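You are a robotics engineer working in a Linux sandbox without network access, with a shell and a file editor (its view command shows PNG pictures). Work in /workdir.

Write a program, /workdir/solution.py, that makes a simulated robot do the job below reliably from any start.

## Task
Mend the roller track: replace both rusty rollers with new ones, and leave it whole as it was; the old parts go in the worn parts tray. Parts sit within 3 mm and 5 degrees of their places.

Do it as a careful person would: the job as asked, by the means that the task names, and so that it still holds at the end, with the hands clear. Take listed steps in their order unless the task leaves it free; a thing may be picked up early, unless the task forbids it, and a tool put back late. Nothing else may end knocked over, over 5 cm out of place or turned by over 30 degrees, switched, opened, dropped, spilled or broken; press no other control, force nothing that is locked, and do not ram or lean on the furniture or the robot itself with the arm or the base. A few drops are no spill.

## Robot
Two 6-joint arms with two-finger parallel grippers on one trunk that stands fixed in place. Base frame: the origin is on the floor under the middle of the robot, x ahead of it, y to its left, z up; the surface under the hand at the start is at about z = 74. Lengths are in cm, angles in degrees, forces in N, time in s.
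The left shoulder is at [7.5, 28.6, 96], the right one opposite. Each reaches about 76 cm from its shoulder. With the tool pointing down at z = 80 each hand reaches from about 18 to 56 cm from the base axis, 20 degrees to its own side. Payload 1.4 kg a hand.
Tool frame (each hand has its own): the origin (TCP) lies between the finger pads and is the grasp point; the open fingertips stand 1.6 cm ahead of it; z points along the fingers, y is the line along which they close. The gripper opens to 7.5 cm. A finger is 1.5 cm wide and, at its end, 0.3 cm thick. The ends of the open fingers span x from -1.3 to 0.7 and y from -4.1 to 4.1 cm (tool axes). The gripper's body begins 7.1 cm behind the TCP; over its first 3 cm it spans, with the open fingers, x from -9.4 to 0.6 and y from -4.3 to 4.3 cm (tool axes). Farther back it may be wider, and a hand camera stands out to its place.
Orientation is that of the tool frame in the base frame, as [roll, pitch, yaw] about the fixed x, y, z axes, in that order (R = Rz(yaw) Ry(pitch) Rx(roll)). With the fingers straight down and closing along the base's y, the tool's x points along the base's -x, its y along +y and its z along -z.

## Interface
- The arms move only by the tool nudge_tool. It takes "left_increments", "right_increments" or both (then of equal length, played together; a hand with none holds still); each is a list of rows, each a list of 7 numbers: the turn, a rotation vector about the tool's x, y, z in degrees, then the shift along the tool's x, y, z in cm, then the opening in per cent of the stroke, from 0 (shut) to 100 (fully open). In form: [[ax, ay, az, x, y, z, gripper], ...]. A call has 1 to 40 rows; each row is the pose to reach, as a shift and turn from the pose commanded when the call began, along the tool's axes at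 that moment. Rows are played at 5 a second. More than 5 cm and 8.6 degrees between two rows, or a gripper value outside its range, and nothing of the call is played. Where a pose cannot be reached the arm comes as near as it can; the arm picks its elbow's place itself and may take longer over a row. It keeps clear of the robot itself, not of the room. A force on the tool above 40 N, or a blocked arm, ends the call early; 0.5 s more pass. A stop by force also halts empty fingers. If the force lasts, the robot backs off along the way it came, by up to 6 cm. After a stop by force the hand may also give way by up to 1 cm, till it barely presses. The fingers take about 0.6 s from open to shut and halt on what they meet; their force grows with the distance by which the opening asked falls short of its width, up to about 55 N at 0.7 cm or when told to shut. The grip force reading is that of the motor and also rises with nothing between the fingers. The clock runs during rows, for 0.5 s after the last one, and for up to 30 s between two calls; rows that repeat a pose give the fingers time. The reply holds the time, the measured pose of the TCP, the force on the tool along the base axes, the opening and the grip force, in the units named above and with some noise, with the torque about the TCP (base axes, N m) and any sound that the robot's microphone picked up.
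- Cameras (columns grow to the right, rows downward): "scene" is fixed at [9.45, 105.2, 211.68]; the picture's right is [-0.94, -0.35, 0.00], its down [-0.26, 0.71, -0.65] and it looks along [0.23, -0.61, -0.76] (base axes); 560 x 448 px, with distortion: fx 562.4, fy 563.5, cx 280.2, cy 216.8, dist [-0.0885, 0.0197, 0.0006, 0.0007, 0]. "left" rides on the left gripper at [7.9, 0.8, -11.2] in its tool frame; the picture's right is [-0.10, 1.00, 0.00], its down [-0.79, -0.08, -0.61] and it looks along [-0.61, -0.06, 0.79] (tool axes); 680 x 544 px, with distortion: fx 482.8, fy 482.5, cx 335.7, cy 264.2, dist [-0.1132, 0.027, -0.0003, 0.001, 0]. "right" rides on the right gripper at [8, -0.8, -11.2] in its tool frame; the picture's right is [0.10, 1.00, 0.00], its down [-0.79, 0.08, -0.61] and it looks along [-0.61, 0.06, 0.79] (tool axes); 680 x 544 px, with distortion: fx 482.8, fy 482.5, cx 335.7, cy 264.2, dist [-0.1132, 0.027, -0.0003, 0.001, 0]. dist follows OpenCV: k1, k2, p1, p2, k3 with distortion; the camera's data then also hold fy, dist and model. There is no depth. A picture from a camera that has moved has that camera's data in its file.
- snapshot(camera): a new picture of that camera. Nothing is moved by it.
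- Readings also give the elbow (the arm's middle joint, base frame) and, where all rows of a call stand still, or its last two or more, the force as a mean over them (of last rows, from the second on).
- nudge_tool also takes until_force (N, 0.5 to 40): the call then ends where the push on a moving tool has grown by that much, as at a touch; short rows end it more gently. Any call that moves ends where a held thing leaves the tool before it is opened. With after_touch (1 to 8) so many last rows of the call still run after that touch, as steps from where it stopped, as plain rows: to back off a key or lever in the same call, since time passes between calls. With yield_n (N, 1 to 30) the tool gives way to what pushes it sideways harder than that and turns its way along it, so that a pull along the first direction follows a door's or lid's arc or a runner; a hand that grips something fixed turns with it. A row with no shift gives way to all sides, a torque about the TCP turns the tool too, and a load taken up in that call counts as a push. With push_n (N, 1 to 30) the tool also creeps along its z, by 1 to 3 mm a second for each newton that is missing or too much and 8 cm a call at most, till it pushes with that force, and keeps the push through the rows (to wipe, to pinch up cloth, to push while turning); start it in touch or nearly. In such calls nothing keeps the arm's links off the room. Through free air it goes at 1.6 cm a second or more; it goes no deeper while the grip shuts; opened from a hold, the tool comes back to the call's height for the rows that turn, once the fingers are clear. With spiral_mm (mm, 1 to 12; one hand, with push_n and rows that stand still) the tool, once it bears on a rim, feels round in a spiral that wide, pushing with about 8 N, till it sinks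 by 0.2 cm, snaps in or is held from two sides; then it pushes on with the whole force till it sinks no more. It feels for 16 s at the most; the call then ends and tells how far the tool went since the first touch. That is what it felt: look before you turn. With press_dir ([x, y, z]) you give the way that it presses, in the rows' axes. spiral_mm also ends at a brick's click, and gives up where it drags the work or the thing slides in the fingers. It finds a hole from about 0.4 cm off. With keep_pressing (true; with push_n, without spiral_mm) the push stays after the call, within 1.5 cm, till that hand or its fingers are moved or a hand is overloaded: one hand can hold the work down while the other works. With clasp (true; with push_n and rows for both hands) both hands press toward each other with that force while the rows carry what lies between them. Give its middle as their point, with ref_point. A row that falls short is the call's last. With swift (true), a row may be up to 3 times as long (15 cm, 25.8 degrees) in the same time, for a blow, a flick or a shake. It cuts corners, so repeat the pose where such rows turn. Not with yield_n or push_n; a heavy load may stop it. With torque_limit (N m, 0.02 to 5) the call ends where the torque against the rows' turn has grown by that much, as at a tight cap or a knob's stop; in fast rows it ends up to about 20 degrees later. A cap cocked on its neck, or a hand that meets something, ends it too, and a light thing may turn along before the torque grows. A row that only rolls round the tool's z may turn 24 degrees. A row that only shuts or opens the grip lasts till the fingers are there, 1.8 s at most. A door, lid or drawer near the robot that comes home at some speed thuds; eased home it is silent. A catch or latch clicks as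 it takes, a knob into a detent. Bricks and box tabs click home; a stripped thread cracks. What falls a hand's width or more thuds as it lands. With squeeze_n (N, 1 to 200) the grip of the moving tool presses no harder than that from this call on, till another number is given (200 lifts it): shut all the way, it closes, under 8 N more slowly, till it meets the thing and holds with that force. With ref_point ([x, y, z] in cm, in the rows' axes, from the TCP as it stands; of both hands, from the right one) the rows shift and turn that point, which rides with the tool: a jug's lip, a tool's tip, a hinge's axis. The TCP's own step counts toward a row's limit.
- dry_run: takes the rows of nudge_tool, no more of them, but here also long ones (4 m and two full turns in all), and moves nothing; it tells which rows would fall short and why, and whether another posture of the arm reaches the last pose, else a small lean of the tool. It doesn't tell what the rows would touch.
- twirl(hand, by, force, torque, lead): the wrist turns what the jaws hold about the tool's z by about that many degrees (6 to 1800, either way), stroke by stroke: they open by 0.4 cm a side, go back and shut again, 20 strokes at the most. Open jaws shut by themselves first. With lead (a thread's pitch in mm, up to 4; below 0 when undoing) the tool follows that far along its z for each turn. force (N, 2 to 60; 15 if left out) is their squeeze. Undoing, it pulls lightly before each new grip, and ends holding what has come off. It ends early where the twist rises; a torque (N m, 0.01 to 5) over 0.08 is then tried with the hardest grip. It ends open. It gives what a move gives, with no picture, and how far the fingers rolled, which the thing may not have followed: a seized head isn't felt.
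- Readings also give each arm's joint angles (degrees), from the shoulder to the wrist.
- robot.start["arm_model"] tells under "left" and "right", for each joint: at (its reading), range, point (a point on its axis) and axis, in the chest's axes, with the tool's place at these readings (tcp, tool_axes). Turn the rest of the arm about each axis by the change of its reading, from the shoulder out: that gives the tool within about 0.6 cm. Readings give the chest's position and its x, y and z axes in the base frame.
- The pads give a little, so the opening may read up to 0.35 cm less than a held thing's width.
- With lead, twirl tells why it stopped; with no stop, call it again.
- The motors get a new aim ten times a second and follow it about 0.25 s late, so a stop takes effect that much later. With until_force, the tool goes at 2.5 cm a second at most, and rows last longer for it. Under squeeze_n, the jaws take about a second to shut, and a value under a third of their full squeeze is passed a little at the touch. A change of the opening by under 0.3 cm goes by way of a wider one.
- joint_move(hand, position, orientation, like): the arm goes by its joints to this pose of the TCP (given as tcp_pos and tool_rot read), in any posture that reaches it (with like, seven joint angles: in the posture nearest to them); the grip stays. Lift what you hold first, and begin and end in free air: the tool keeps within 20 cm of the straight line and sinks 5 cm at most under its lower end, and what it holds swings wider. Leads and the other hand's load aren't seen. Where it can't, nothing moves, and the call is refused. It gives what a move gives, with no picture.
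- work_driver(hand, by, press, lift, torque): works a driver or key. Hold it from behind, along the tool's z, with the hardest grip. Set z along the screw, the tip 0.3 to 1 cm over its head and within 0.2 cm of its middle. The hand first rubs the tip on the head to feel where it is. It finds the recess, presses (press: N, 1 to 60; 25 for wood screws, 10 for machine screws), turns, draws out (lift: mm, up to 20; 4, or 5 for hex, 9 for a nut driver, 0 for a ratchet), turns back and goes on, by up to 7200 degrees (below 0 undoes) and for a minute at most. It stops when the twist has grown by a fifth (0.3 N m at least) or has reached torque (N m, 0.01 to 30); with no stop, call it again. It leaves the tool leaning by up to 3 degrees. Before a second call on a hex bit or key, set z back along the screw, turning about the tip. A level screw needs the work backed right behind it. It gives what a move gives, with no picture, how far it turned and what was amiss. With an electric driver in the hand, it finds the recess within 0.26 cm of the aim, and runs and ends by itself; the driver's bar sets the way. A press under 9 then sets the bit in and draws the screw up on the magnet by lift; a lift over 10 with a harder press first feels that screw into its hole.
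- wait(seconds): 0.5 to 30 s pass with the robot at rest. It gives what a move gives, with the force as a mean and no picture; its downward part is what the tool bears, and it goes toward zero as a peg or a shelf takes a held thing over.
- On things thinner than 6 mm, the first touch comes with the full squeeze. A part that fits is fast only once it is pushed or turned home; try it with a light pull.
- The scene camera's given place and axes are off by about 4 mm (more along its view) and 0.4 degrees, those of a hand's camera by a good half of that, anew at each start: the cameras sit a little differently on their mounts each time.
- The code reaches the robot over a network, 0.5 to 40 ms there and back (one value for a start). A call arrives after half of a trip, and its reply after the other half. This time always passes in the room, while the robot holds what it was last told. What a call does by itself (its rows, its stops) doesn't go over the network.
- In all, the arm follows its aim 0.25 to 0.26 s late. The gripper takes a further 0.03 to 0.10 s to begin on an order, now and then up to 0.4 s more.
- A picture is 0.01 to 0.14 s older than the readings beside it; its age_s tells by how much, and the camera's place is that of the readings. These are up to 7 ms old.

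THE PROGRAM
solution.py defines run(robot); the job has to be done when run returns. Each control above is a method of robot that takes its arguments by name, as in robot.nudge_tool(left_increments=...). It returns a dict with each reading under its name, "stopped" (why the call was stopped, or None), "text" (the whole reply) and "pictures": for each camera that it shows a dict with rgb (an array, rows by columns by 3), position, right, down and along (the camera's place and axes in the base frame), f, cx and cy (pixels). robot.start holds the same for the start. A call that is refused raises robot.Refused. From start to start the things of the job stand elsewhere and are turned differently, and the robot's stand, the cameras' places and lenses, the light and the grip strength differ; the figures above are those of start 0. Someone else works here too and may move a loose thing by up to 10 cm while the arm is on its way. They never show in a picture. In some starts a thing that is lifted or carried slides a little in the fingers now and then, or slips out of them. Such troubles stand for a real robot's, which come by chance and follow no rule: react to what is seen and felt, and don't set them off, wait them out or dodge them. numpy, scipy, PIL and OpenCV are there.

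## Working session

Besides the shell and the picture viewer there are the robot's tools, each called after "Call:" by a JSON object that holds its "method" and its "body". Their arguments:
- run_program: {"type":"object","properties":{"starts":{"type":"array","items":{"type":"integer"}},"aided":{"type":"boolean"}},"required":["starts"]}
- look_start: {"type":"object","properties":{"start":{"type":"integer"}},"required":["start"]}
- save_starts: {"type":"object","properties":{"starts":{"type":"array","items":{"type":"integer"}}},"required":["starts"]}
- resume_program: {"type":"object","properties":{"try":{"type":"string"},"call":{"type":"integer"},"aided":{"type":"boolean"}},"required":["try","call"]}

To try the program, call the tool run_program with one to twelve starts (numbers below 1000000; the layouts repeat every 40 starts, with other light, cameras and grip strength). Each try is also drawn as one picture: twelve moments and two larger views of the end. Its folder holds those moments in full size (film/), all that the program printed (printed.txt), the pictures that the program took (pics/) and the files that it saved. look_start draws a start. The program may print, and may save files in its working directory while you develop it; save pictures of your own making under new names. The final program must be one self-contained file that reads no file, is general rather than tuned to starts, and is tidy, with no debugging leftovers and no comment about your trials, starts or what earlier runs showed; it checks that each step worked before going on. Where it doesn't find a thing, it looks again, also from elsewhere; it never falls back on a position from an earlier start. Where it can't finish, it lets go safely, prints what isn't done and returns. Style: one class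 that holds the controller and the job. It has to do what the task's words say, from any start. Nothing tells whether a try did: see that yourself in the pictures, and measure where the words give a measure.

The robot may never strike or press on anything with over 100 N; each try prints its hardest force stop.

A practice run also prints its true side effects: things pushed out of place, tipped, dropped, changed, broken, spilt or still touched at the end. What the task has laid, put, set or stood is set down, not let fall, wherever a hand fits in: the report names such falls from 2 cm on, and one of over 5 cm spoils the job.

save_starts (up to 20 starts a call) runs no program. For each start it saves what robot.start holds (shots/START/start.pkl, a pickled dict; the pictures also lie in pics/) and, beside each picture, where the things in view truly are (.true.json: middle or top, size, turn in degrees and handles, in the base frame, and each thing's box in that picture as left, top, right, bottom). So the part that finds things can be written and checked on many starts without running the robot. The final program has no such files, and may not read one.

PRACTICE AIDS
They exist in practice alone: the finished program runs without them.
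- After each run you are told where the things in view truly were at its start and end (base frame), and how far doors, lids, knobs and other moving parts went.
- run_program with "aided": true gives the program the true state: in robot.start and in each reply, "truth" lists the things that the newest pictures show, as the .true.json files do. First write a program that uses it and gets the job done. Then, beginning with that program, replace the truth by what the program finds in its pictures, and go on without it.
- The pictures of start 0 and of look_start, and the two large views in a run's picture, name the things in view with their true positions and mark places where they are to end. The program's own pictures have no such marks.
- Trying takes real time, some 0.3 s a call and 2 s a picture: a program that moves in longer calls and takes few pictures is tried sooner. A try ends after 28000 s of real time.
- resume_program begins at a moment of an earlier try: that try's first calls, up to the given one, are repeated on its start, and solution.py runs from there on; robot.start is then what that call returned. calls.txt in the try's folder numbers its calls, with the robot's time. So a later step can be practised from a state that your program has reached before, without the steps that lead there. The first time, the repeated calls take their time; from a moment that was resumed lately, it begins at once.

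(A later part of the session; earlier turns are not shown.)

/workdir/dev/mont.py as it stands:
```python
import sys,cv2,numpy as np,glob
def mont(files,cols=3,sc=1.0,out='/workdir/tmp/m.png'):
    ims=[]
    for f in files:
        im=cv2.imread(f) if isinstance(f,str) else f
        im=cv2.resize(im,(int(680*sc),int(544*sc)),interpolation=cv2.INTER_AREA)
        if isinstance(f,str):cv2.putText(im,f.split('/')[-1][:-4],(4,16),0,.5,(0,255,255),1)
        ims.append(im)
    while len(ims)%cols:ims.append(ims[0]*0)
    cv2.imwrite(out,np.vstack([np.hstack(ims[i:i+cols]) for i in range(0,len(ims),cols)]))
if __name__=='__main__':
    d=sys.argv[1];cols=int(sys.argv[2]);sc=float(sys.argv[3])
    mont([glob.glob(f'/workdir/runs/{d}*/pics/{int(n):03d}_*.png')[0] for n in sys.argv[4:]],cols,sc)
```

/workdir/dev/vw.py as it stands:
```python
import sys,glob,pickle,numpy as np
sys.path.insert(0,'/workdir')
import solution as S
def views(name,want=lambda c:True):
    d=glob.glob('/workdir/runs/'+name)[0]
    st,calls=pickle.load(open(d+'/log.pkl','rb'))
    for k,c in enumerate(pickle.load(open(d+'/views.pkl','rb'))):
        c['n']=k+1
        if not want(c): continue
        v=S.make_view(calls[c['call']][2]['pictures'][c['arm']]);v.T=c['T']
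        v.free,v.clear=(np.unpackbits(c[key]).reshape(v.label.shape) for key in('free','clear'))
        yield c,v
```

Call:
{"method": "run_program", "body": {"starts": [40,41,42,43,45,48,49,50,51,53]}}

```text
start 40: the program ran to its end; ended at 352 s after 156 calls; force stops 0; side effects: none; picture: runs/017_start40/film.png
truly, at the start (base frame, cm): track frame middle [49.2, -9.4, 77.0], turned -91.0 degrees; track roller middle [49.5, 3.8, 77.8], turned -91.0 degrees; track roller middle [40.3, 25.2, 76.8], turned -14.0 degrees; track roller middle [49.2, -9.4, 77.8], turned -91.0 degrees; track roller middle [46.7, 23.5, 76.8], turned -14.0 degrees; track roller middle [48.9, -22.6, 77.8], turned -91.0 degrees; guide rail middle [40.3, -9.1, 79.8], turned -91.0 degrees; guide rail middle [58.0, -9.6, 79.8], turned -91.0 degrees; rusty roller middle [49.4, -2.8, 77.8], turned -91.0 degrees; rusty roller middle [49.0, -16.0, 77.8], turned -91.0 degrees; worn parts tray top [45.9, -44.0, 74.4], turned -99.0 degrees; worn parts tray middle [45.9, -44.0, 76.0], turned -99.0 degrees; roller rest middle [49.9, 22.7, 75.6], turned -14.0 degrees
truly, at the end (base frame, cm): track frame middle [49.2, -9.4, 77.0], turned -91.0 degrees; track roller middle [49.5, 3.8, 77.8], turned -91.0 degrees; track roller middle [49.0, -15.9, 77.8], turned -91.0 degrees; track roller middle [49.2, -9.4, 77.8], turned -91.0 degrees; track roller middle [49.4, -2.7, 77.8], turned 89.0 degrees; track roller middle [48.9, -22.6, 77.8], turned -91.0 degrees; guide rail middle [40.3, -9.1, 79.8], turned -92.0 degrees; guide rail middle [58.0, -9.6, 79.8], turned -91.0 degrees; rusty roller middle [45.7, -40.1, 76.4], turned -99.0 degrees; rusty roller middle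 [45.3, -47.3, 76.4], turned -99.0 degrees; worn parts tray top [46.0, -44.0, 74.4], turned -99.0 degrees; worn parts tray middle [46.0, -44.0, 76.0], turned -99.0 degrees; roller rest middle [49.4, 22.8, 75.6], turned -14.0 degrees
Trouble: the right arm stopped: injected
Trouble: the roller met something in the tray
The track is mended and the rusty rollers are in the tray.
END 351.8 42 2

start 41: the program ran to its end; ended at 308 s after 151 calls; force stops 0; side effects: none; picture: runs/017_start41/film.png
truly, at the start (base frame, cm): track frame middle [37.3, 2.5, 77.0], turned -104.0 degrees; track roller middle [40.6, 15.3, 77.8], turned -104.0 degrees; track roller middle [33.5, 39.3, 76.8], turned 12.0 degrees; track roller middle [37.3, 2.5, 77.8], turned -104.0 degrees; track roller middle [40.0, 40.7, 76.8], turned 12.0 degrees; track roller middle [34.1, -10.3, 77.8], turned -104.0 degrees; guide rail middle [28.8, 4.7, 79.8], turned -104.0 degrees; guide rail middle [45.9, 0.3, 79.8], turned -104.0 degrees; rusty roller middle [39.0, 8.9, 77.8], turned -104.0 degrees; rusty roller middle [35.7, -3.9, 77.8], turned -104.0 degrees; worn parts tray top [37.8, -34.1, 74.4], turned -82.0 degrees; roller rest middle [43.3, 41.4, 75.6], turned 12.0 degrees; worn parts tray middle [37.8, -34.1, 76.0], turned -82.0 degrees; leaflet middle [71.4, -1.7, 87.3], turned -105.0 degrees
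truly, at the end (base frame, cm): track frame middle [37.3, 2.5, 77.0], turned -104.0 degrees; track roller middle [40.6, 15.3, 77.8], turned -104.0 degrees; track roller middle [39.1, 8.9, 77.8], turned -104.0 degrees; track roller middle [37.4, 2.5, 77.8], turned -104.0 degrees; track roller middle [35.8, -4.0, 77.8], turned -104.0 degrees; track roller middle [34.1, -10.3, 77.8], turned -104.0 degrees; guide rail middle [28.8, 4.7, 79.8], turned -104.0 degrees; guide rail middle [45.9, 0.3, 79.8], turned -104.0 degrees; rusty roller middle [37.0, -37.7, 76.4], turned -81.0 degrees; rusty roller middle [36.0, -30.7, 76.4], turned -81.0 degrees; worn parts tray top [37.8, -34.1, 74.4], turned -82.0 degrees; worn parts tray middle [37.8, -34.1, 76.0], turned -82.0 degrees; roller rest middle [42.7, 41.3, 75.6], turned 13.0 degrees
Trouble: the left arm stopped: injected
The track is mended and the rusty rollers are in the tray.
END 308.0 45 1

start 42: the program ran to its end; ended at 342 s after 149 calls; force stops 0; side effects: none; picture: runs/017_start42/film.png
truly, at the start (base frame, cm): track frame middle [34.0, -6.5, 77.0], turned -93.0 degrees; track roller middle [34.5, 6.6, 77.8], turned -93.0 degrees; track roller middle [28.5, 23.4, 76.8], turned 22.0 degrees; track roller middle [34.0, -6.5, 77.8], turned -93.0 degrees; track roller middle [34.6, 25.9, 76.8], turned 22.0 degrees; track roller middle [33.4, -19.7, 77.8], turned -93.0 degrees; guide rail middle [25.1, -6.2, 79.8], turned -93.0 degrees; guide rail middle [42.8, -6.9, 79.8], turned -93.0 degrees; rusty roller middle [34.3, 0.0, 77.8], turned -93.0 degrees; rusty roller middle [33.7, -13.1, 77.8], turned -93.0 degrees; worn parts tray top [39.7, -40.0, 74.4], turned -102.0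 degrees; roller rest middle [37.7, 27.1, 75.6], turned 22.0 degrees; worn parts tray middle [39.7, -40.0, 76.0], turned -102.0 degrees; leaflet middle [71.0, -2.8, 87.3], turned -107.0 degrees
truly, at the end (base frame, cm): track frame middle [34.0, -6.5, 77.0], turned -93.0 degrees; track roller middle [34.5, 6.6, 77.8], turned -93.0 degrees; track roller middle [34.4, 0.1, 77.8], turned 88.0 degrees; track roller middle [34.0, -6.6, 77.8], turned -93.0 degrees; track roller middle [33.8, -13.1, 77.8], turned 88.0 degrees; track roller middle [33.4, -19.8, 77.8], turned -93.0 degrees; guide rail middle [25.1, -6.2, 79.8], turned -92.0 degrees; guide rail middle [42.8, -6.9, 79.8], turned -93.0 degrees; rusty roller middle [38.1, -43.6, 76.4], turned -103.0 degrees; rusty roller middle [39.6, -36.9, 76.4], turned -102.0 degrees; worn parts tray top [39.7, -40.0, 74.4], turned -102.0 degrees; worn parts tray middle [39.7, -40.0, 76.0], turned -102.0 degrees; roller rest middle [37.4, 27.0, 75.6], turned 21.0 degrees
Trouble: not all rollers of the track are in view
Trouble: not all rollers of the track are in view
Trouble: the left arm stopped: injected
The track is mended and the rusty rollers are in the tray.
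END 342.0 43 3

start 43: the program ran to its end; ended at 703 s after 313 calls; force stops 0; side effects: none; picture: runs/017_start43/film.png
truly, at the start (base frame, cm): track frame middle [50.5, -14.8, 77.0], turned -95.0 degrees; track roller middle [51.7, -1.7, 77.8], turned -95.0 degrees; track roller middle [46.0, 25.2, 76.8], turned -14.0 degrees; track roller middle [50.5, -14.8, 77.8], turned -95.0 degrees; track roller middle [52.4, 23.6, 76.8], turned -14.0 degrees; track roller middle [49.3, -28.0, 77.8], turned -95.0 degrees; guide rail middle [41.7, -14.0, 79.8], turned -95.0 degrees; guide rail middle [59.3, -15.6, 79.8], turned -95.0 degrees; rusty roller middle [51.1, -8.3, 77.8], turned -95.0 degrees; rusty roller middle [49.9, -21.4, 77.8], turned -95.0 degrees; worn parts tray top [50.0, -47.6, 74.4], turned -115.0 degrees; worn parts tray middle [50.0, -47.6, 76.0], turned -115.0 degrees; roller rest middle [55.7, 22.8, 75.6], turned -14.0 degrees
truly, at the end (base frame, cm): track frame middle [50.5, -14.8, 77.0], turned -95.0 degrees; track roller middle [51.7, -1.7, 77.8], turned -95.0 degrees; track roller middle [38.8, 9.8, 76.0], turned -89.0 degrees; track roller middle [50.5, -14.9, 77.8], turned -95.0 degrees; track roller middle [48.0, -21.6, 78.4], turned -95.0 degrees; track roller middle [49.3, -28.0, 77.8], turned -95.0 degrees; guide rail middle [33.9, -13.3, 75.2], turned -95.0 degrees; guide rail middle [59.3, -15.6, 79.8], turned -95.0 degrees; rusty roller middle [47.6, -50.8, 76.4], turned -115.0 degrees; rusty roller middle [51.1, -44.7, 76.4], turned -115.0 degrees; worn parts tray top [50.0, -47.6, 74.4], turned -115.0 degrees; worn parts tray middle [50.0, -47.6, 76.0], turned -115.0 degrees; roller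 rest middle [55.3, 22.9, 75.6], turned -14.0 degrees
Trouble: the right arm stopped: injected
Trouble: the roller does not come free
Trouble: the roller has turned in the fingers
Trouble: the roller does not come free
Trouble: the roller has turned in the fingers
Trouble: the roller does not come free
Trouble: the roller has turned in the fingers
Trouble: the roller does not come free
Trouble: the roller has turned in the fingers
Trouble: the roller does not come free
Trouble: the roller does not come free
Trouble: the roller does not come free
Not done: slot 2 is empty; slot 4 is empty; the near rail is off
END 703.4 84 12

start 45: the program ran to its end; ended at 300 s after 142 calls; force stops 0; side effects: none; picture: runs/017_start45/film.png
truly, at the start (base frame, cm): track frame middle [41.8, -3.4, 77.0], turned -77.0 degrees; track roller middle [39.0, 9.4, 77.8], turned -77.0 degrees; track roller middle [31.9, 27.2, 76.8], turned 12.0 degrees; track roller middle [41.8, -3.4, 77.8], turned -77.0 degrees; track roller middle [38.4, 28.5, 76.8], turned 12.0 degrees; track roller middle [44.7, -16.3, 77.8], turned -77.0 degrees; guide rail middle [33.2, -5.4, 79.8], turned -77.0 degrees; guide rail middle [50.5, -1.5, 79.8], turned -77.0 degrees; rusty roller middle [40.4, 3.0, 77.8], turned -77.0 degrees; rusty roller middle [43.3, -9.9, 77.8], turned -77.0 degrees; worn parts tray top [39.4, -34.9, 74.4], turned -81.0 degrees; roller rest middle [41.7, 29.2, 75.6], turned 12.0 degrees; worn parts tray middle [39.4, -34.9, 76.0], turned -81.0 degrees; leaflet middle [73.3, -0.5, 87.3], turned -84.0 degrees
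truly, at the end (base frame, cm): track frame middle [41.8, -3.4, 77.0], turned -77.0 degrees; track roller middle [39.0, 9.4, 77.8], turned -77.0 degrees; track roller middle [40.5, 3.0, 77.8], turned 103.0 degrees; track roller middle [41.9, -3.5, 77.8], turned -77.0 degrees; track roller middle [43.4, -9.8, 77.8], turned 103.0 degrees; track roller middle [44.7, -16.4, 77.8], turned -77.0 degrees; guide rail middle [33.2, -5.4, 79.8], turned -77.0 degrees; guide rail middle [50.5, -1.5, 79.8], turned -77.0 degrees; rusty roller middle [38.8, -39.0, 76.4], turned -80.0 degrees; rusty roller middle [38.0, -31.9, 76.4], turned -80.0 degrees; worn parts tray top [39.4, -34.9, 74.4], turned -81.0 degrees; worn parts tray middle [39.4, -34.9, 76.0], turned -81.0 degrees; roller rest middle [41.3, 29.2, 75.6], turned 12.0 degrees
Trouble: the left arm stopped: injected
The track is mended and the rusty rollers are in the tray.
END 299.8 40 1

start 48: the program ran to its end; ended at 333 s after 154 calls; force stops 0; side effects: none; picture: runs/017_start48/film.png
truly, at the start (base frame, cm): track frame middle [41.0, -3.3, 77.0], turned -102.0 degrees; track roller middle [43.9, 9.6, 77.8], turned -102.0 degrees; track roller middle [28.8, 30.0, 76.8], turned 29.0 degrees; track roller middle [41.0, -3.3, 77.8], turned -102.0 degrees; track roller middle [34.5, 33.2, 76.8], turned 29.0 degrees; track roller middle [38.2, -16.1, 77.8], turned -102.0 degrees; guide rail middle [32.4, -1.3, 79.8], turned -102.0 degrees; guide rail middle [49.7, -5.2, 79.8], turned -102.0 degrees; rusty roller middle [42.4, 3.2, 77.8], turned -102.0 degrees; rusty roller middle [39.6, -9.7, 77.8], turned -102.0 degrees; worn parts tray top [37.3, -39.0, 74.4], turned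 -83.0 degrees; roller rest middle [37.5, 34.9, 75.6], turned 29.0 degrees; worn parts tray middle [37.3, -39.0, 76.0], turned -83.0 degrees; leaflet middle [69.9, -6.7, 87.3], turned -81.0 degrees
truly, at the end (base frame, cm): track frame middle [41.0, -3.3, 77.0], turned -102.0 degrees; track roller middle [43.9, 9.7, 77.8], turned -102.0 degrees; track roller middle [42.5, 3.2, 77.8], turned 78.0 degrees; track roller middle [41.0, -3.2, 77.8], turned -102.0 degrees; track roller middle [39.6, -9.7, 77.8], turned 77.0 degrees; track roller middle [38.2, -16.1, 77.8], turned -102.0 degrees; guide rail middle [32.4, -1.3, 79.8], turned -103.0 degrees; guide rail middle [49.7, -5.2, 79.8], turned -102.0 degrees; rusty roller middle [37.4, -42.9, 76.4], turned -85.0 degrees; rusty roller middle [36.9, -36.0, 76.4], turned -81.0 degrees; worn parts tray top [37.3, -39.0, 74.4], turned -83.0 degrees; worn parts tray middle [37.3, -39.0, 76.0], turned -83.0 degrees; roller rest middle [37.2, 34.7, 75.6], turned 29.0 degrees
Trouble: the right arm stopped: injected
The track is mended and the rusty rollers are in the tray.
END 332.6 44 1

start 49: the program ran to its end; ended at 286 s after 129 calls; force stops 0; side effects: none; picture: runs/017_start49/film.png
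truly, at the start (base frame, cm): track frame middle [42.0, -4.4, 77.0], turned -79.0 degrees; track roller middle [39.6, 8.6, 77.8], turned -79.0 degrees; track roller middle [28.6, 28.1, 76.8], turned 21.0 degrees; track roller middle [42.0, -4.4, 77.8], turned -79.0 degrees; track roller middle [34.8, 30.4, 76.8], turned 21.0 degrees; track roller middle [44.5, -17.4, 77.8], turned -79.0 degrees; guide rail middle [33.3, -6.0, 79.8], turned -79.0 degrees; guide rail middle [50.7, -2.8, 79.8], turned -79.0 degrees; rusty roller middle [40.8, 2.1, 77.8], turned -79.0 degrees; rusty roller middle [43.3, -10.9, 77.8], turned -79.0 degrees; worn parts tray top [41.5, -43.6, 74.4], turned -104.0 degrees; roller rest middle [37.9, 31.6, 75.6], turned 21.0 degrees; worn parts tray middle [41.5, -43.6, 76.0], turned -104.0 degrees
truly, at the end (base frame, cm): track frame middle [42.0, -4.4, 77.0], turned -79.0 degrees; track roller middle [39.6, 8.5, 77.8], turned -79.0 degrees; track roller middle [40.9, 2.1, 77.8], turned 101.0 degrees; track roller middle [42.1, -4.4, 77.8], turned -79.0 degrees; track roller middle [43.4, -10.8, 77.8], turned 100.0 degrees; track roller middle [44.5, -17.4, 77.8], turned -79.0 degrees; guide rail middle [33.3, -6.0, 79.8], turned -79.0 degrees; guide rail middle [50.7, -2.8, 79.8], turned -79.0 degrees; rusty roller middle [40.2, -47.4, 76.4], turned -102.0 degrees; rusty roller middle [41.7, -40.6, 76.4], turned -103.0 degrees; worn parts tray top [41.5, -43.6, 74.4], turned -104.0 degrees; worn parts tray middle [41.5, -43.6, 76.0], turned -104.0 degrees; roller rest middle [37.9, 31.6, 75.6], turned 21.0 degrees
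Trouble: the right arm stopped: injected
The track is mended and the rusty rollers are in the tray.
END 285.8 37 1

start 50: the program ran to its end; ended at 337 s after 155 calls; force stops 0; side effects: none; picture: runs/017_start50/film.png
truly, at the start (base frame, cm): track frame middle [39.6, -0.6, 77.0], turned -102.0 degrees; track roller middle [42.3, 12.3, 77.8], turned -102.0 degrees; track roller middle [35.9, 33.4, 76.8], turned 13.0 degrees; track roller middle [39.6, -0.6, 77.8], turned -102.0 degrees; track roller middle [42.4, 34.9, 76.8], turned 13.0 degrees; track roller middle [36.9, -13.5, 77.8], turned -102.0 degrees; guide rail middle [30.9, 1.2, 79.8], turned -102.0 degrees; guide rail middle [48.3, -2.4, 79.8], turned -102.0 degrees; rusty roller middle [41.0, 5.9, 77.8], turned -102.0 degrees; rusty roller middle [38.2, -7.1, 77.8], turned -102.0 degrees; worn parts tray top [44.9, -36.3, 74.4], turned -63.0 degrees; worn parts tray middle [44.9, -36.3, 76.0], turned -63.0 degrees; roller rest middle [45.7, 35.6, 75.6], turned 13.0 degrees
truly, at the end (base frame, cm): track frame middle [39.6, -0.6, 77.0], turned -102.0 degrees; track roller middle [42.3, 12.3, 77.8], turned -102.0 degrees; track roller middle [41.1, 5.9, 77.8], turned -102.0 degrees; track roller middle [39.6, -0.6, 77.8], turned -102.0 degrees; track roller middle [38.3, -7.1, 77.8], turned -102.0 degrees; track roller middle [36.8, -13.6, 77.8], turned -102.0 degrees; guide rail middle [30.9, 1.2, 79.8], turned -102.0 degrees; guide rail middle [48.3, -2.4, 79.8], turned -102.0 degrees; rusty roller middle [46.7, -40.1, 76.4], turned -63.0 degrees; rusty roller middle [43.2, -34.1, 76.4], turned -63.0 degrees; worn parts tray top [44.9, -36.3, 74.4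], turned -63.0 degrees; roller rest middle [45.5, 35.5, 75.6], turned 13.0 degrees; worn parts tray middle [44.9, -36.3, 76.0], turned -63.0 degrees
Trouble: the left arm stopped: injected
The track is mended and the rusty rollers are in the tray.
END 336.6 47 1

start 51: the program ran to its end; ended at 311 s after 150 calls; force stops 0; side effects: none; picture: runs/017_start51/film.png
truly, at the start (base frame, cm): track frame middle [43.2, -12.9, 77.0], turned -71.0 degrees; track roller middle [38.8, -0.4, 77.8], turned -71.0 degrees; track roller middle [29.8, 18.3, 76.8], turned 0.0 degrees; track roller middle [43.2, -12.9, 77.8], turned -71.0 degrees; track roller middle [36.4, 18.3, 76.8], turned 0.0 degrees; track roller middle [47.5, -25.4, 77.8], turned -71.0 degrees; guide rail middle [34.8, -15.8, 79.8], turned -71.0 degrees; guide rail middle [51.5, -10.0, 79.8], turned -71.0 degrees; rusty roller middle [41.0, -6.7, 77.8], turned -71.0 degrees; rusty roller middle [45.3, -19.1, 77.8], turned -71.0 degrees; worn parts tray top [36.4, -46.7, 74.4], turned -108.0 degrees; roller rest middle [39.8, 18.3, 75.6], turned 0.0 degrees; worn parts tray middle [36.4, -46.7, 76.0], turned -108.0 degrees
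truly, at the end (base frame, cm): track frame middle [43.2, -12.9, 77.0], turned -71.0 degrees; track roller middle [38.8, -0.4, 77.8], turned -71.0 degrees; track roller middle [40.9, -6.7, 77.8], turned -71.0 degrees; track roller middle [43.1, -12.9, 77.8], turned -71.0 degrees; track roller middle [45.3, -19.1, 77.8], turned -71.0 degrees; track roller middle [47.5, -25.3, 77.8], turned -71.0 degrees; guide rail middle [34.8, -15.8, 79.8], turned -71.0 degrees; guide rail middle [51.5, -10.0, 79.8], turned -71.0 degrees; rusty roller middle [34.3, -50.2, 76.4], turned -109.0 degrees; rusty roller middle [36.3, -43.5, 76.4], turned -109.0 degrees; worn parts tray top [36.5, -46.7, 74.4], turned -108.0 degrees; worn parts tray middle [36.5, -46.7, 76.0], turned -108.0 degrees; roller rest middle [39.0, 17.9, 75.6], turned 1.0 degrees
Trouble: the right arm stopped: injected
The track is mended and the rusty rollers are in the tray.
END 310.8 42 1

start 53: the program ran to its end; ended at 752 s after 317 calls; force stops 0; side effects: none; picture: runs/017_start53/film.png
truly, at the start (base frame, cm): track frame middle [51.1, -9.6, 77.0], turned -89.0 degrees; track roller middle [51.0, 3.6, 77.8], turned -89.0 degrees; track roller middle [38.2, 31.3, 76.8], turned -27.0 degrees; track roller middle [51.1, -9.6, 77.8], turned -89.0 degrees; track roller middle [44.1, 28.3, 76.8], turned -27.0 degrees; track roller middle [51.3, -22.8, 77.8], turned -89.0 degrees; guide rail middle [42.3, -9.7, 79.8], turned -89.0 degrees; guide rail middle [60.0, -9.4, 79.8], turned -89.0 degrees; rusty roller middle [51.0, -3.0, 77.8], turned -89.0 degrees; rusty roller middle [51.2, -16.2, 77.8], turned -89.0 degrees; worn parts tray top [47.1, -42.6, 74.4],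 turned -92.0 degrees; roller rest middle [47.1, 26.8, 75.6], turned -27.0 degrees; worn parts tray middle [47.1, -42.6, 76.0], turned -92.0 degrees
truly, at the end (base frame, cm): track frame middle [51.1, -9.6, 77.0], turned -89.0 degrees; track roller middle [51.0, 3.6, 77.8], turned -89.0 degrees; track roller middle [34.7, 13.2, 76.0], turned -90.0 degrees; track roller middle [51.1, -9.6, 77.8], turned -89.0 degrees; track roller middle [49.3, -16.2, 78.4], turned -79.0 degrees; track roller middle [51.3, -22.8, 77.8], turned -89.0 degrees; guide rail middle [34.7, -9.9, 75.2], turned -89.0 degrees; guide rail middle [60.0, -9.4, 79.8], turned -89.0 degrees; rusty roller middle [45.9, -46.2, 76.4], turned -93.0 degrees; rusty roller middle [46.4, -39.5, 76.4], turned -93.0 degrees; worn parts tray top [47.1, -42.6, 74.4], turned -92.0 degrees; worn parts tray middle [47.1, -42.6, 76.0], turned -92.0 degrees; roller rest middle [46.6, 27.0, 75.6], turned -27.0 degrees
Trouble: the right arm stopped: injected
Trouble: the roller does not come free
Trouble: the roller has turned in the fingers
Trouble: the roller does not come free
Trouble: the roller has turned in the fingers
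Trouble: the roller does not come free
Trouble: the roller has turned in the fingers
Trouble: the roller does not come free
Trouble: the roller has turned in the fingers
Trouble: the roller does not come free
Trouble: the roller does not come free
Trouble: the roller does not come free
Not done: slot 2 is empty; slot 4 is empty; the near rail is off
END 752.5 86 12
```

```bash
cd /workdir/dev; cp ../solution.py ../tmp/sol017.py; python3 sm.py 017 | cut -c1-330; grep -A75 "^DROP" ../runs/017_start43/dev.txt | grep -v "^  part\|^  track" | cut -c1-170 | head -52
```

```text
017_start40 <R1> rT20[pop](lay 0,-16) rR30 DROP[-7.1, -1.1, 8.3] !the right arm stopped: injected!  !the roller met something in the tray! (lay 52,-13) rR25 rR30 rS39+= lS35+= rT20.[snap].
017_start41 <S2> rT20[pop](lay 2,18) rR30 rR20 lS30+= lS30 DROP[-34.8, -12.6, 7.1] !the left arm stopped: injected!  lS30+= rT20.[snap].
017_start42 <S1> !not all rollers of the track are in view!  !not all rollers of the track are in view!  rT20[pop](lay -0,16) rR30 rR25 lS30 DROP[-31.9, 0.2, 7.0] !the left arm stopped: injected!  lS30+= lS12+= rT20..[snap].
017_start43 <S2L> rT20[pop](lay 0,-17) rR30 rR30 lS30(lay -23,-15) rS30 DROP[6.2, -1.8, 8.8] !the right arm stopped: injected! ??? lS30(lay -23,-15) rS30x(5.1) !the roller does not come free!  !the roller has turned in the fingers! (lay -23,-15) rS30x(5.2)x(5.0) !the roller does not come free!  !the roller has turned in the fing
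017_start45 <S1> rT20[pop](lay 0,-17) rR30 rR25 lS35 DROP[-33.0, 4.3, 11.0] !the left arm stopped: injected!  lS35+= lS30+= rT26..[snap].
017_start48 <R2> rT20[pop](lay -3,-17) rR30 rR30 DROP[6.1, -1.9, 8.2] !the right arm stopped: injected!  rR30 lS30+= lS12+= lT20x.[snap].
017_start49 <R1L> rT20[pop](lay 4,-17) rR30 DROP[42.9, -9.7, 7.1] !the right arm stopped: injected!  rR30 lS35+= lS20+= rT14.[snap].
017_start50 <S1> rT20[pop](lay -19,-17) rR30 rR30 lS30 DROP[-34.5, -1.8, 7.5] !the left arm stopped: injected!  lS30+= lS30+= rT20.[snap].
017_start51 <S2> rT20[pop](lay 0,-16) rR30 rR30 rS25+= rS30 DROP[-36.1, -2.7, 9.8] !the right arm stopped: injected!  rS30+= rT20.[snap].
017_start53 <S2L> rT20[pop](lay 0,-16) rR30 rR30 lS30(lay -23,-17) rS25 DROP[6.2, -1.7, 9.1] !the right arm stopped: injected! ??????? lS30(lay -23,-17) rS25x(5.0) !the roller does not come free!  !the roller has turned in the fingers! (lay -24,-17) rS30x(5.1) !the roller does not come free!  !the roller has turned in the finger
DROP [ 6.17 -1.75  8.76]
STOPPED 195.8 [ 47.93 -21.47  83.01] [ 6.45 -1.93  9.01] 7 injected
TROUBLE the right arm stopped: injected
  move r t 198.6 at [ 47.74 -21.46  88.85] off [-0.18  0.06 -0.16 -0.1   0.29  0.29] F [0.6, 0.2, 0.2] w 1.5
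  move r t 201.4 at [ 39.76 -28.31  97.56] off [-0.17  0.24  0.11 -0.06  0.06 -0.28] F [-0.5, 0.4, 0.0] w 7.5
search a stray roller 27 [ 47.95 -21.45] None
  move r t 212.0 at [ 44.41 -19.58  97.29] off [-0.13 -0.03 -0.16  0.07  0.06 -0.13] F [-2.6, -0.8, 0.1] w 7.5
search a stray roller 28 (51, -11) None
  move r t 221.4 at [ 41.4  -37.9   97.49] off [ 0.01 -0.17  0.04 -0.4  -0.32 -0.13] F [0.1, 0.7, -0.3] w 7.5
```

```bash
cd /workdir/dev; cat mv.py; python3 mv.py 017_start43 2 0.75 27 28 >/dev/null; cp ../tmp/m.png ../tmp/a.png; python3 mv.py 017_start53 2 0.75 27 28 > /dev/null; python3 -c "
import cv2,numpy as np
cv2.imwrite('/workdir/tmp/m.png',np.vstack([cv2.imread('/workdir/tmp/a.png'),cv2.imread('/workdir/tmp/m.png')]))"; grep -A32 "^DROP" ../runs/017_start43/dev.txt | grep "part 27" | cut -c1-150; grep "search a stray" ../runs/017_start53/dev.txt | head -3
```

```text
import sys,glob
from mont import mont
d=glob.glob(f'/workdir/runs/{sys.argv[1]}*')[0]
mont([f'{d}/v{int(n):03d}.jpg' for n in sys.argv[4:]],int(sys.argv[2]),float(sys.argv[3]))
  part 27 [ 50.7  -15.44  77.1 ] [-0.8  -0.44  0.5  -0.2  -1.39 -0.41] sup 0.88 50 [0.22 0.31 0.47 0.01 2.28 1.45]
  part 27 [ 49.42 -28.38  76.49] [-0.08  0.12 -0.11 -0.3  -2.24  0.43] sup 0.83 35 [0.24 0.14 0.63 0.01 2.67 0.61]
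  part 27 [42.98 48.28 74.87] [ 0.48  0.28 -1.73 -2.29  0.41 -1.45] sup 0.22 27 [1.13 0.23 0.39 0.01 0.91 2.06]
  part 27 [46.5  62.95 77.03] [ 0.    0.45  0.43  0.51 -0.17  0.38] sup 0.25 19 [1.14 0.28 0.36 0.01 1.31 1.87]
  part 27 [43.4  50.91 75.25] [-0.1  -2.09 -1.35  7.67 -1.9   0.69] sup 0.18 26 [1.12 0.33 0.38 0.01 0.81 2.32]
  part 27 [53.96 -1.78 76.49] [-0.04 -0.28 -0.11  0.13  1.83 -1.7 ] sup 1.00 20 [1.3  0.71 0.65 0.01 2.7  2.9 ]
  part 27 [ 70.89 -33.55  77.17] [ 2.39 -2.05  0.57  1.43 -0.03  1.92] sup 0.54 51 [0.21 0.66 0.56 0.01 1.89 2.16]
  part 27 [ 72.18 -35.05  77.02] [ 1.3  -1.5  -0.15 -0.59  0.04 -0.86] sup 0.59 51 [0.11 0.38 0.31 0.01 1.21 1.41]
  part 27 [ 48.65 -14.5   76.08] [ 2.15 -0.   -0.52  0.19  2.45 -1.86] sup 0.67 30 [0.23 0.34 0.53 0.01 1.65 1.17]
  part 27 [ 57.78 -29.83  77.48] [ 3.28 -0.83  0.88 -0.2  -3.04  1.23] sup 0.39 40 [0.45 0.11 0.59 0.01 2.15 0.34]
  part 27 [ 45.97 -27.61  76.42] [ 1.47  0.39 -0.18  0.32  4.58 -6.99] sup 0.58 42 [0.1  0.08 0.29 0.01 0.96 0.49]
  part 27 [ 49.6  -16.58  78.98] [ 1.1   1.42 -2.02  0.66  4.97  4.21] sup 0.71 89 [0.11 0.16 0.24 0.01 0.69 0.54]
  part 27 [ 49.8  -16.37  78.66] [ 0.2   0.2  -0.32 -0.12 -0.76 -0.74] sup 0.80 91 [0.14 0.15 0.22 0.01 0.74 0.55]
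  part 27 [ 48.64 -28.87  77.92] [ 1.64  0.63 -3.08  0.24  1.81  1.29] sup 0.79 118 [0.08 0.05 0.15 0.01 0.52 0.22]
  part 27 [ 48.54 -28.91  78.1 ] [-0.1  -0.04  0.18  0.06  0.54  0.06] sup 0.85 106 [0.11 0.04 0.17 0.01 0.63 0.23]
  part 27 [48.73 -5.96 80.02] [-1.27  0.54 -0.98 -0.51 -6.83 -1.34] sup 0.55 62 [0.09 0.22 0.21 0.01 0.88 0.94]
  part 27 [48.52 -6.82 80.87] [-0.21 -0.85  0.85  0.04 -1.42 -1.63] sup 0.56 75 [0.05 0.13 0.13 0.01 0.88 0.84]
  part 27 [ 47.93 -28.44  77.54] [-0.46  0.48 -0.76 -1.01 -0.44  2.01] sup 0.48 43 [0.16 0.19 0.7  0.01 2.48 0.69]
  part 27 [ 48.28 -28.79  77.75] [-1.34  0.3  -0.55 -1.2  -8.93 -2.4 ] sup 0.80 66 [0.25 0.07 0.29 0.01 0.87 0.35]
  part 27 [ 49.43 -15.86  78.01] [-0.45  0.05 -0.29 -0.69  0.8   2.41] sup 0.54 42 [0.07 0.42 0.54 0.01 2.03 1.66]
  part 27 [ 49.22 -16.01  78.23] [-1.9   0.07 -0.07 -0.62 -4.18 -3.28] sup 0.58 58 [0.31 0.24 0.34 0.01 0.81 0.62]
  part 27 [ 49.7  -15.73  77.69] [ 0.48  0.28 -0.54 -0.36 -2.73 -2.  ] sup 0.73 66 [0.2  0.18 0.25 0.01 0.7  0.55]
search a stray roller 20 [33.7  13.67] [33.73 13.86 75.72]
search a stray roller 24 [ 49.06 -16.05] None
search a stray roller 25 (51, -11) None
```

View /workdir/tmp/m.png

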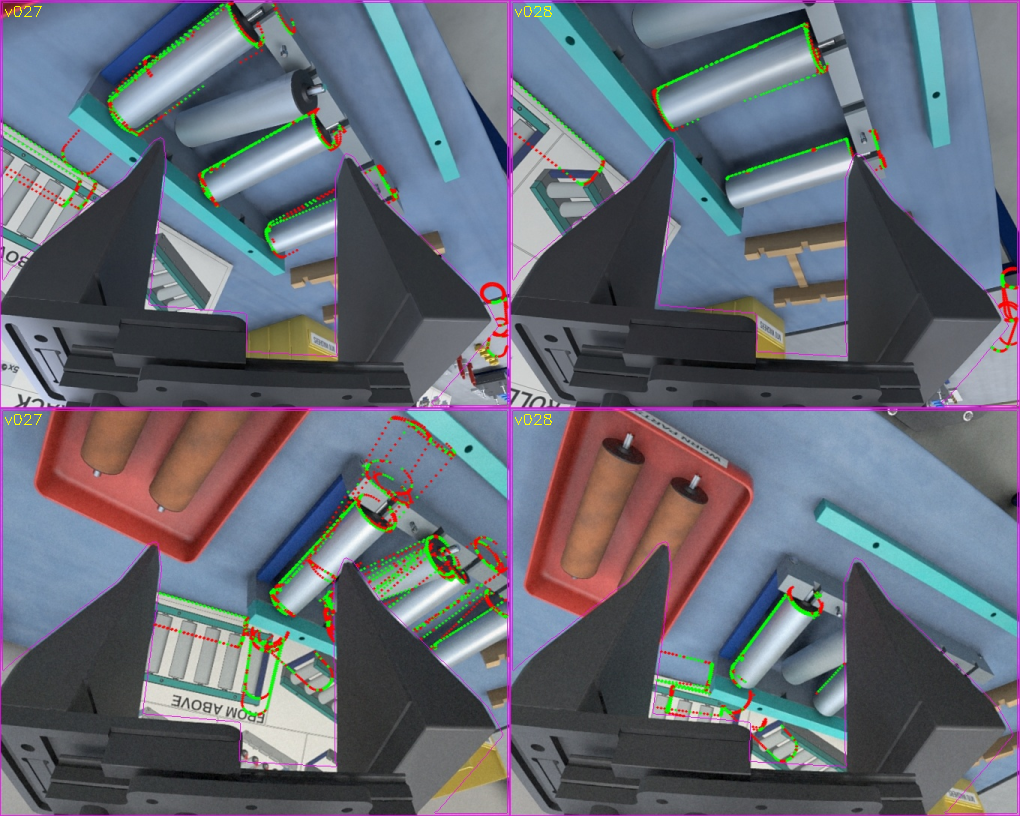

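```bash
cd /workdir/dev; cat > t57.py <<'E'
import numpy as np,cv2
from vw import views,S
from mont import mont
ims=[]
for d,ns in (('017_start43',(27,)),('017_start53',(24,)),('017_start42',(1,))):
  for c,v in views(d,lambda c:c['n'] in ns):
    im=(255*(v.rgb/255)**.8).astype(np.uint8)[:,:,::-1].copy();ims.append(im)
    m=np.zeros_like(im);m[v.bench]=(160,60,0);m[(v.label==0)&~v.bench]=(90,90,90);m[v.steel]=255;m[v.label==1]=(200,200,0);m[v.label==2]=(0,80,200);m[v.label==3]=(0,200,200);m[v.label==5]=(255,0,120)
    ims.append(m)
mont(ims,2,.7)
E
python3 t57.py; head -20 ../runs/017_start42/dev.txt | cut -c1-150
```

```text
FAULT S1 (7, 1, 3.9743250754100448, '')
  move l t 4.8 at [ 26.03  41.91 100.01] off [ 0.03 -0.09  0.01  0.04  0.08  0.27] F [1.7, 0.3, 0.5] w 7.49
  move r t 7.7 at [ 33.05 -11.98  97.4 ] off [-0.03 -0.03 -0.05 -0.23  0.03 -0.29] F [0.6, 0.1, -0.4] w 7.49
  track 1 [ 0.86 -0.92 -0.33  1.69  0.61  2.6 ] sup 0.76 697
  track 1 [ 1.02  0.61 -0.28  1.77  0.74  2.64] sup 0.63 417
  track 1 [ 0.77 -2.54 -0.39  1.81  0.67  2.64] sup 0.63 381
  track 1 [ 0.88 -2.39 -0.33  1.73  0.83  2.61] sup 0.60 245
search the track 1 (42, -6) [34.06 -6.41 74.  ]
TROUBLE not all rollers of the track are in view
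  move r t 11.0 at [ 30.5  -16.43  97.47] off [ 0.09  0.05  0.01  0.06 -0.24  0.  ] F [2.0, 0.6, 0.5] w 7.49
  track 2 [-0.15 -0.38  0.02 -0.03  0.11 -1.79] sup 0.62 692
  track 2 [-0.48 -1.44  0.02 -0.09 -0.03 -1.87] sup 0.56 478
  track 2 [ 0.69  0.96  0.02 -0.05  0.07  2.19] sup 0.51 629
  track 2 [-0.47 -0.71 -0.15 -0.12 -1.18 -1.89] sup 0.50 185
search the track 2 [34.06 -6.41] [34.17 -6.49 74.  ]
TROUBLE not all rollers of the track are in view
  move r t 15.3 at [23.52 -8.36 97.62] off [-0.1  -0.03  0.17  0.55 -0.21  0.18] F [0.2, -0.5, 0.3] w 7.49
  track 3 [-0.02  0.24  0.02  0.25 -0.07 -1.52] sup 0.87 891
  track 3 [ 0.21  1.3  -0.08  0.35 -0.27 -1.5 ] sup 0.70 596
  track 3 [ 0.19 -1.34 -0.04  0.2  -0.18 -1.55] sup 0.73 664
```

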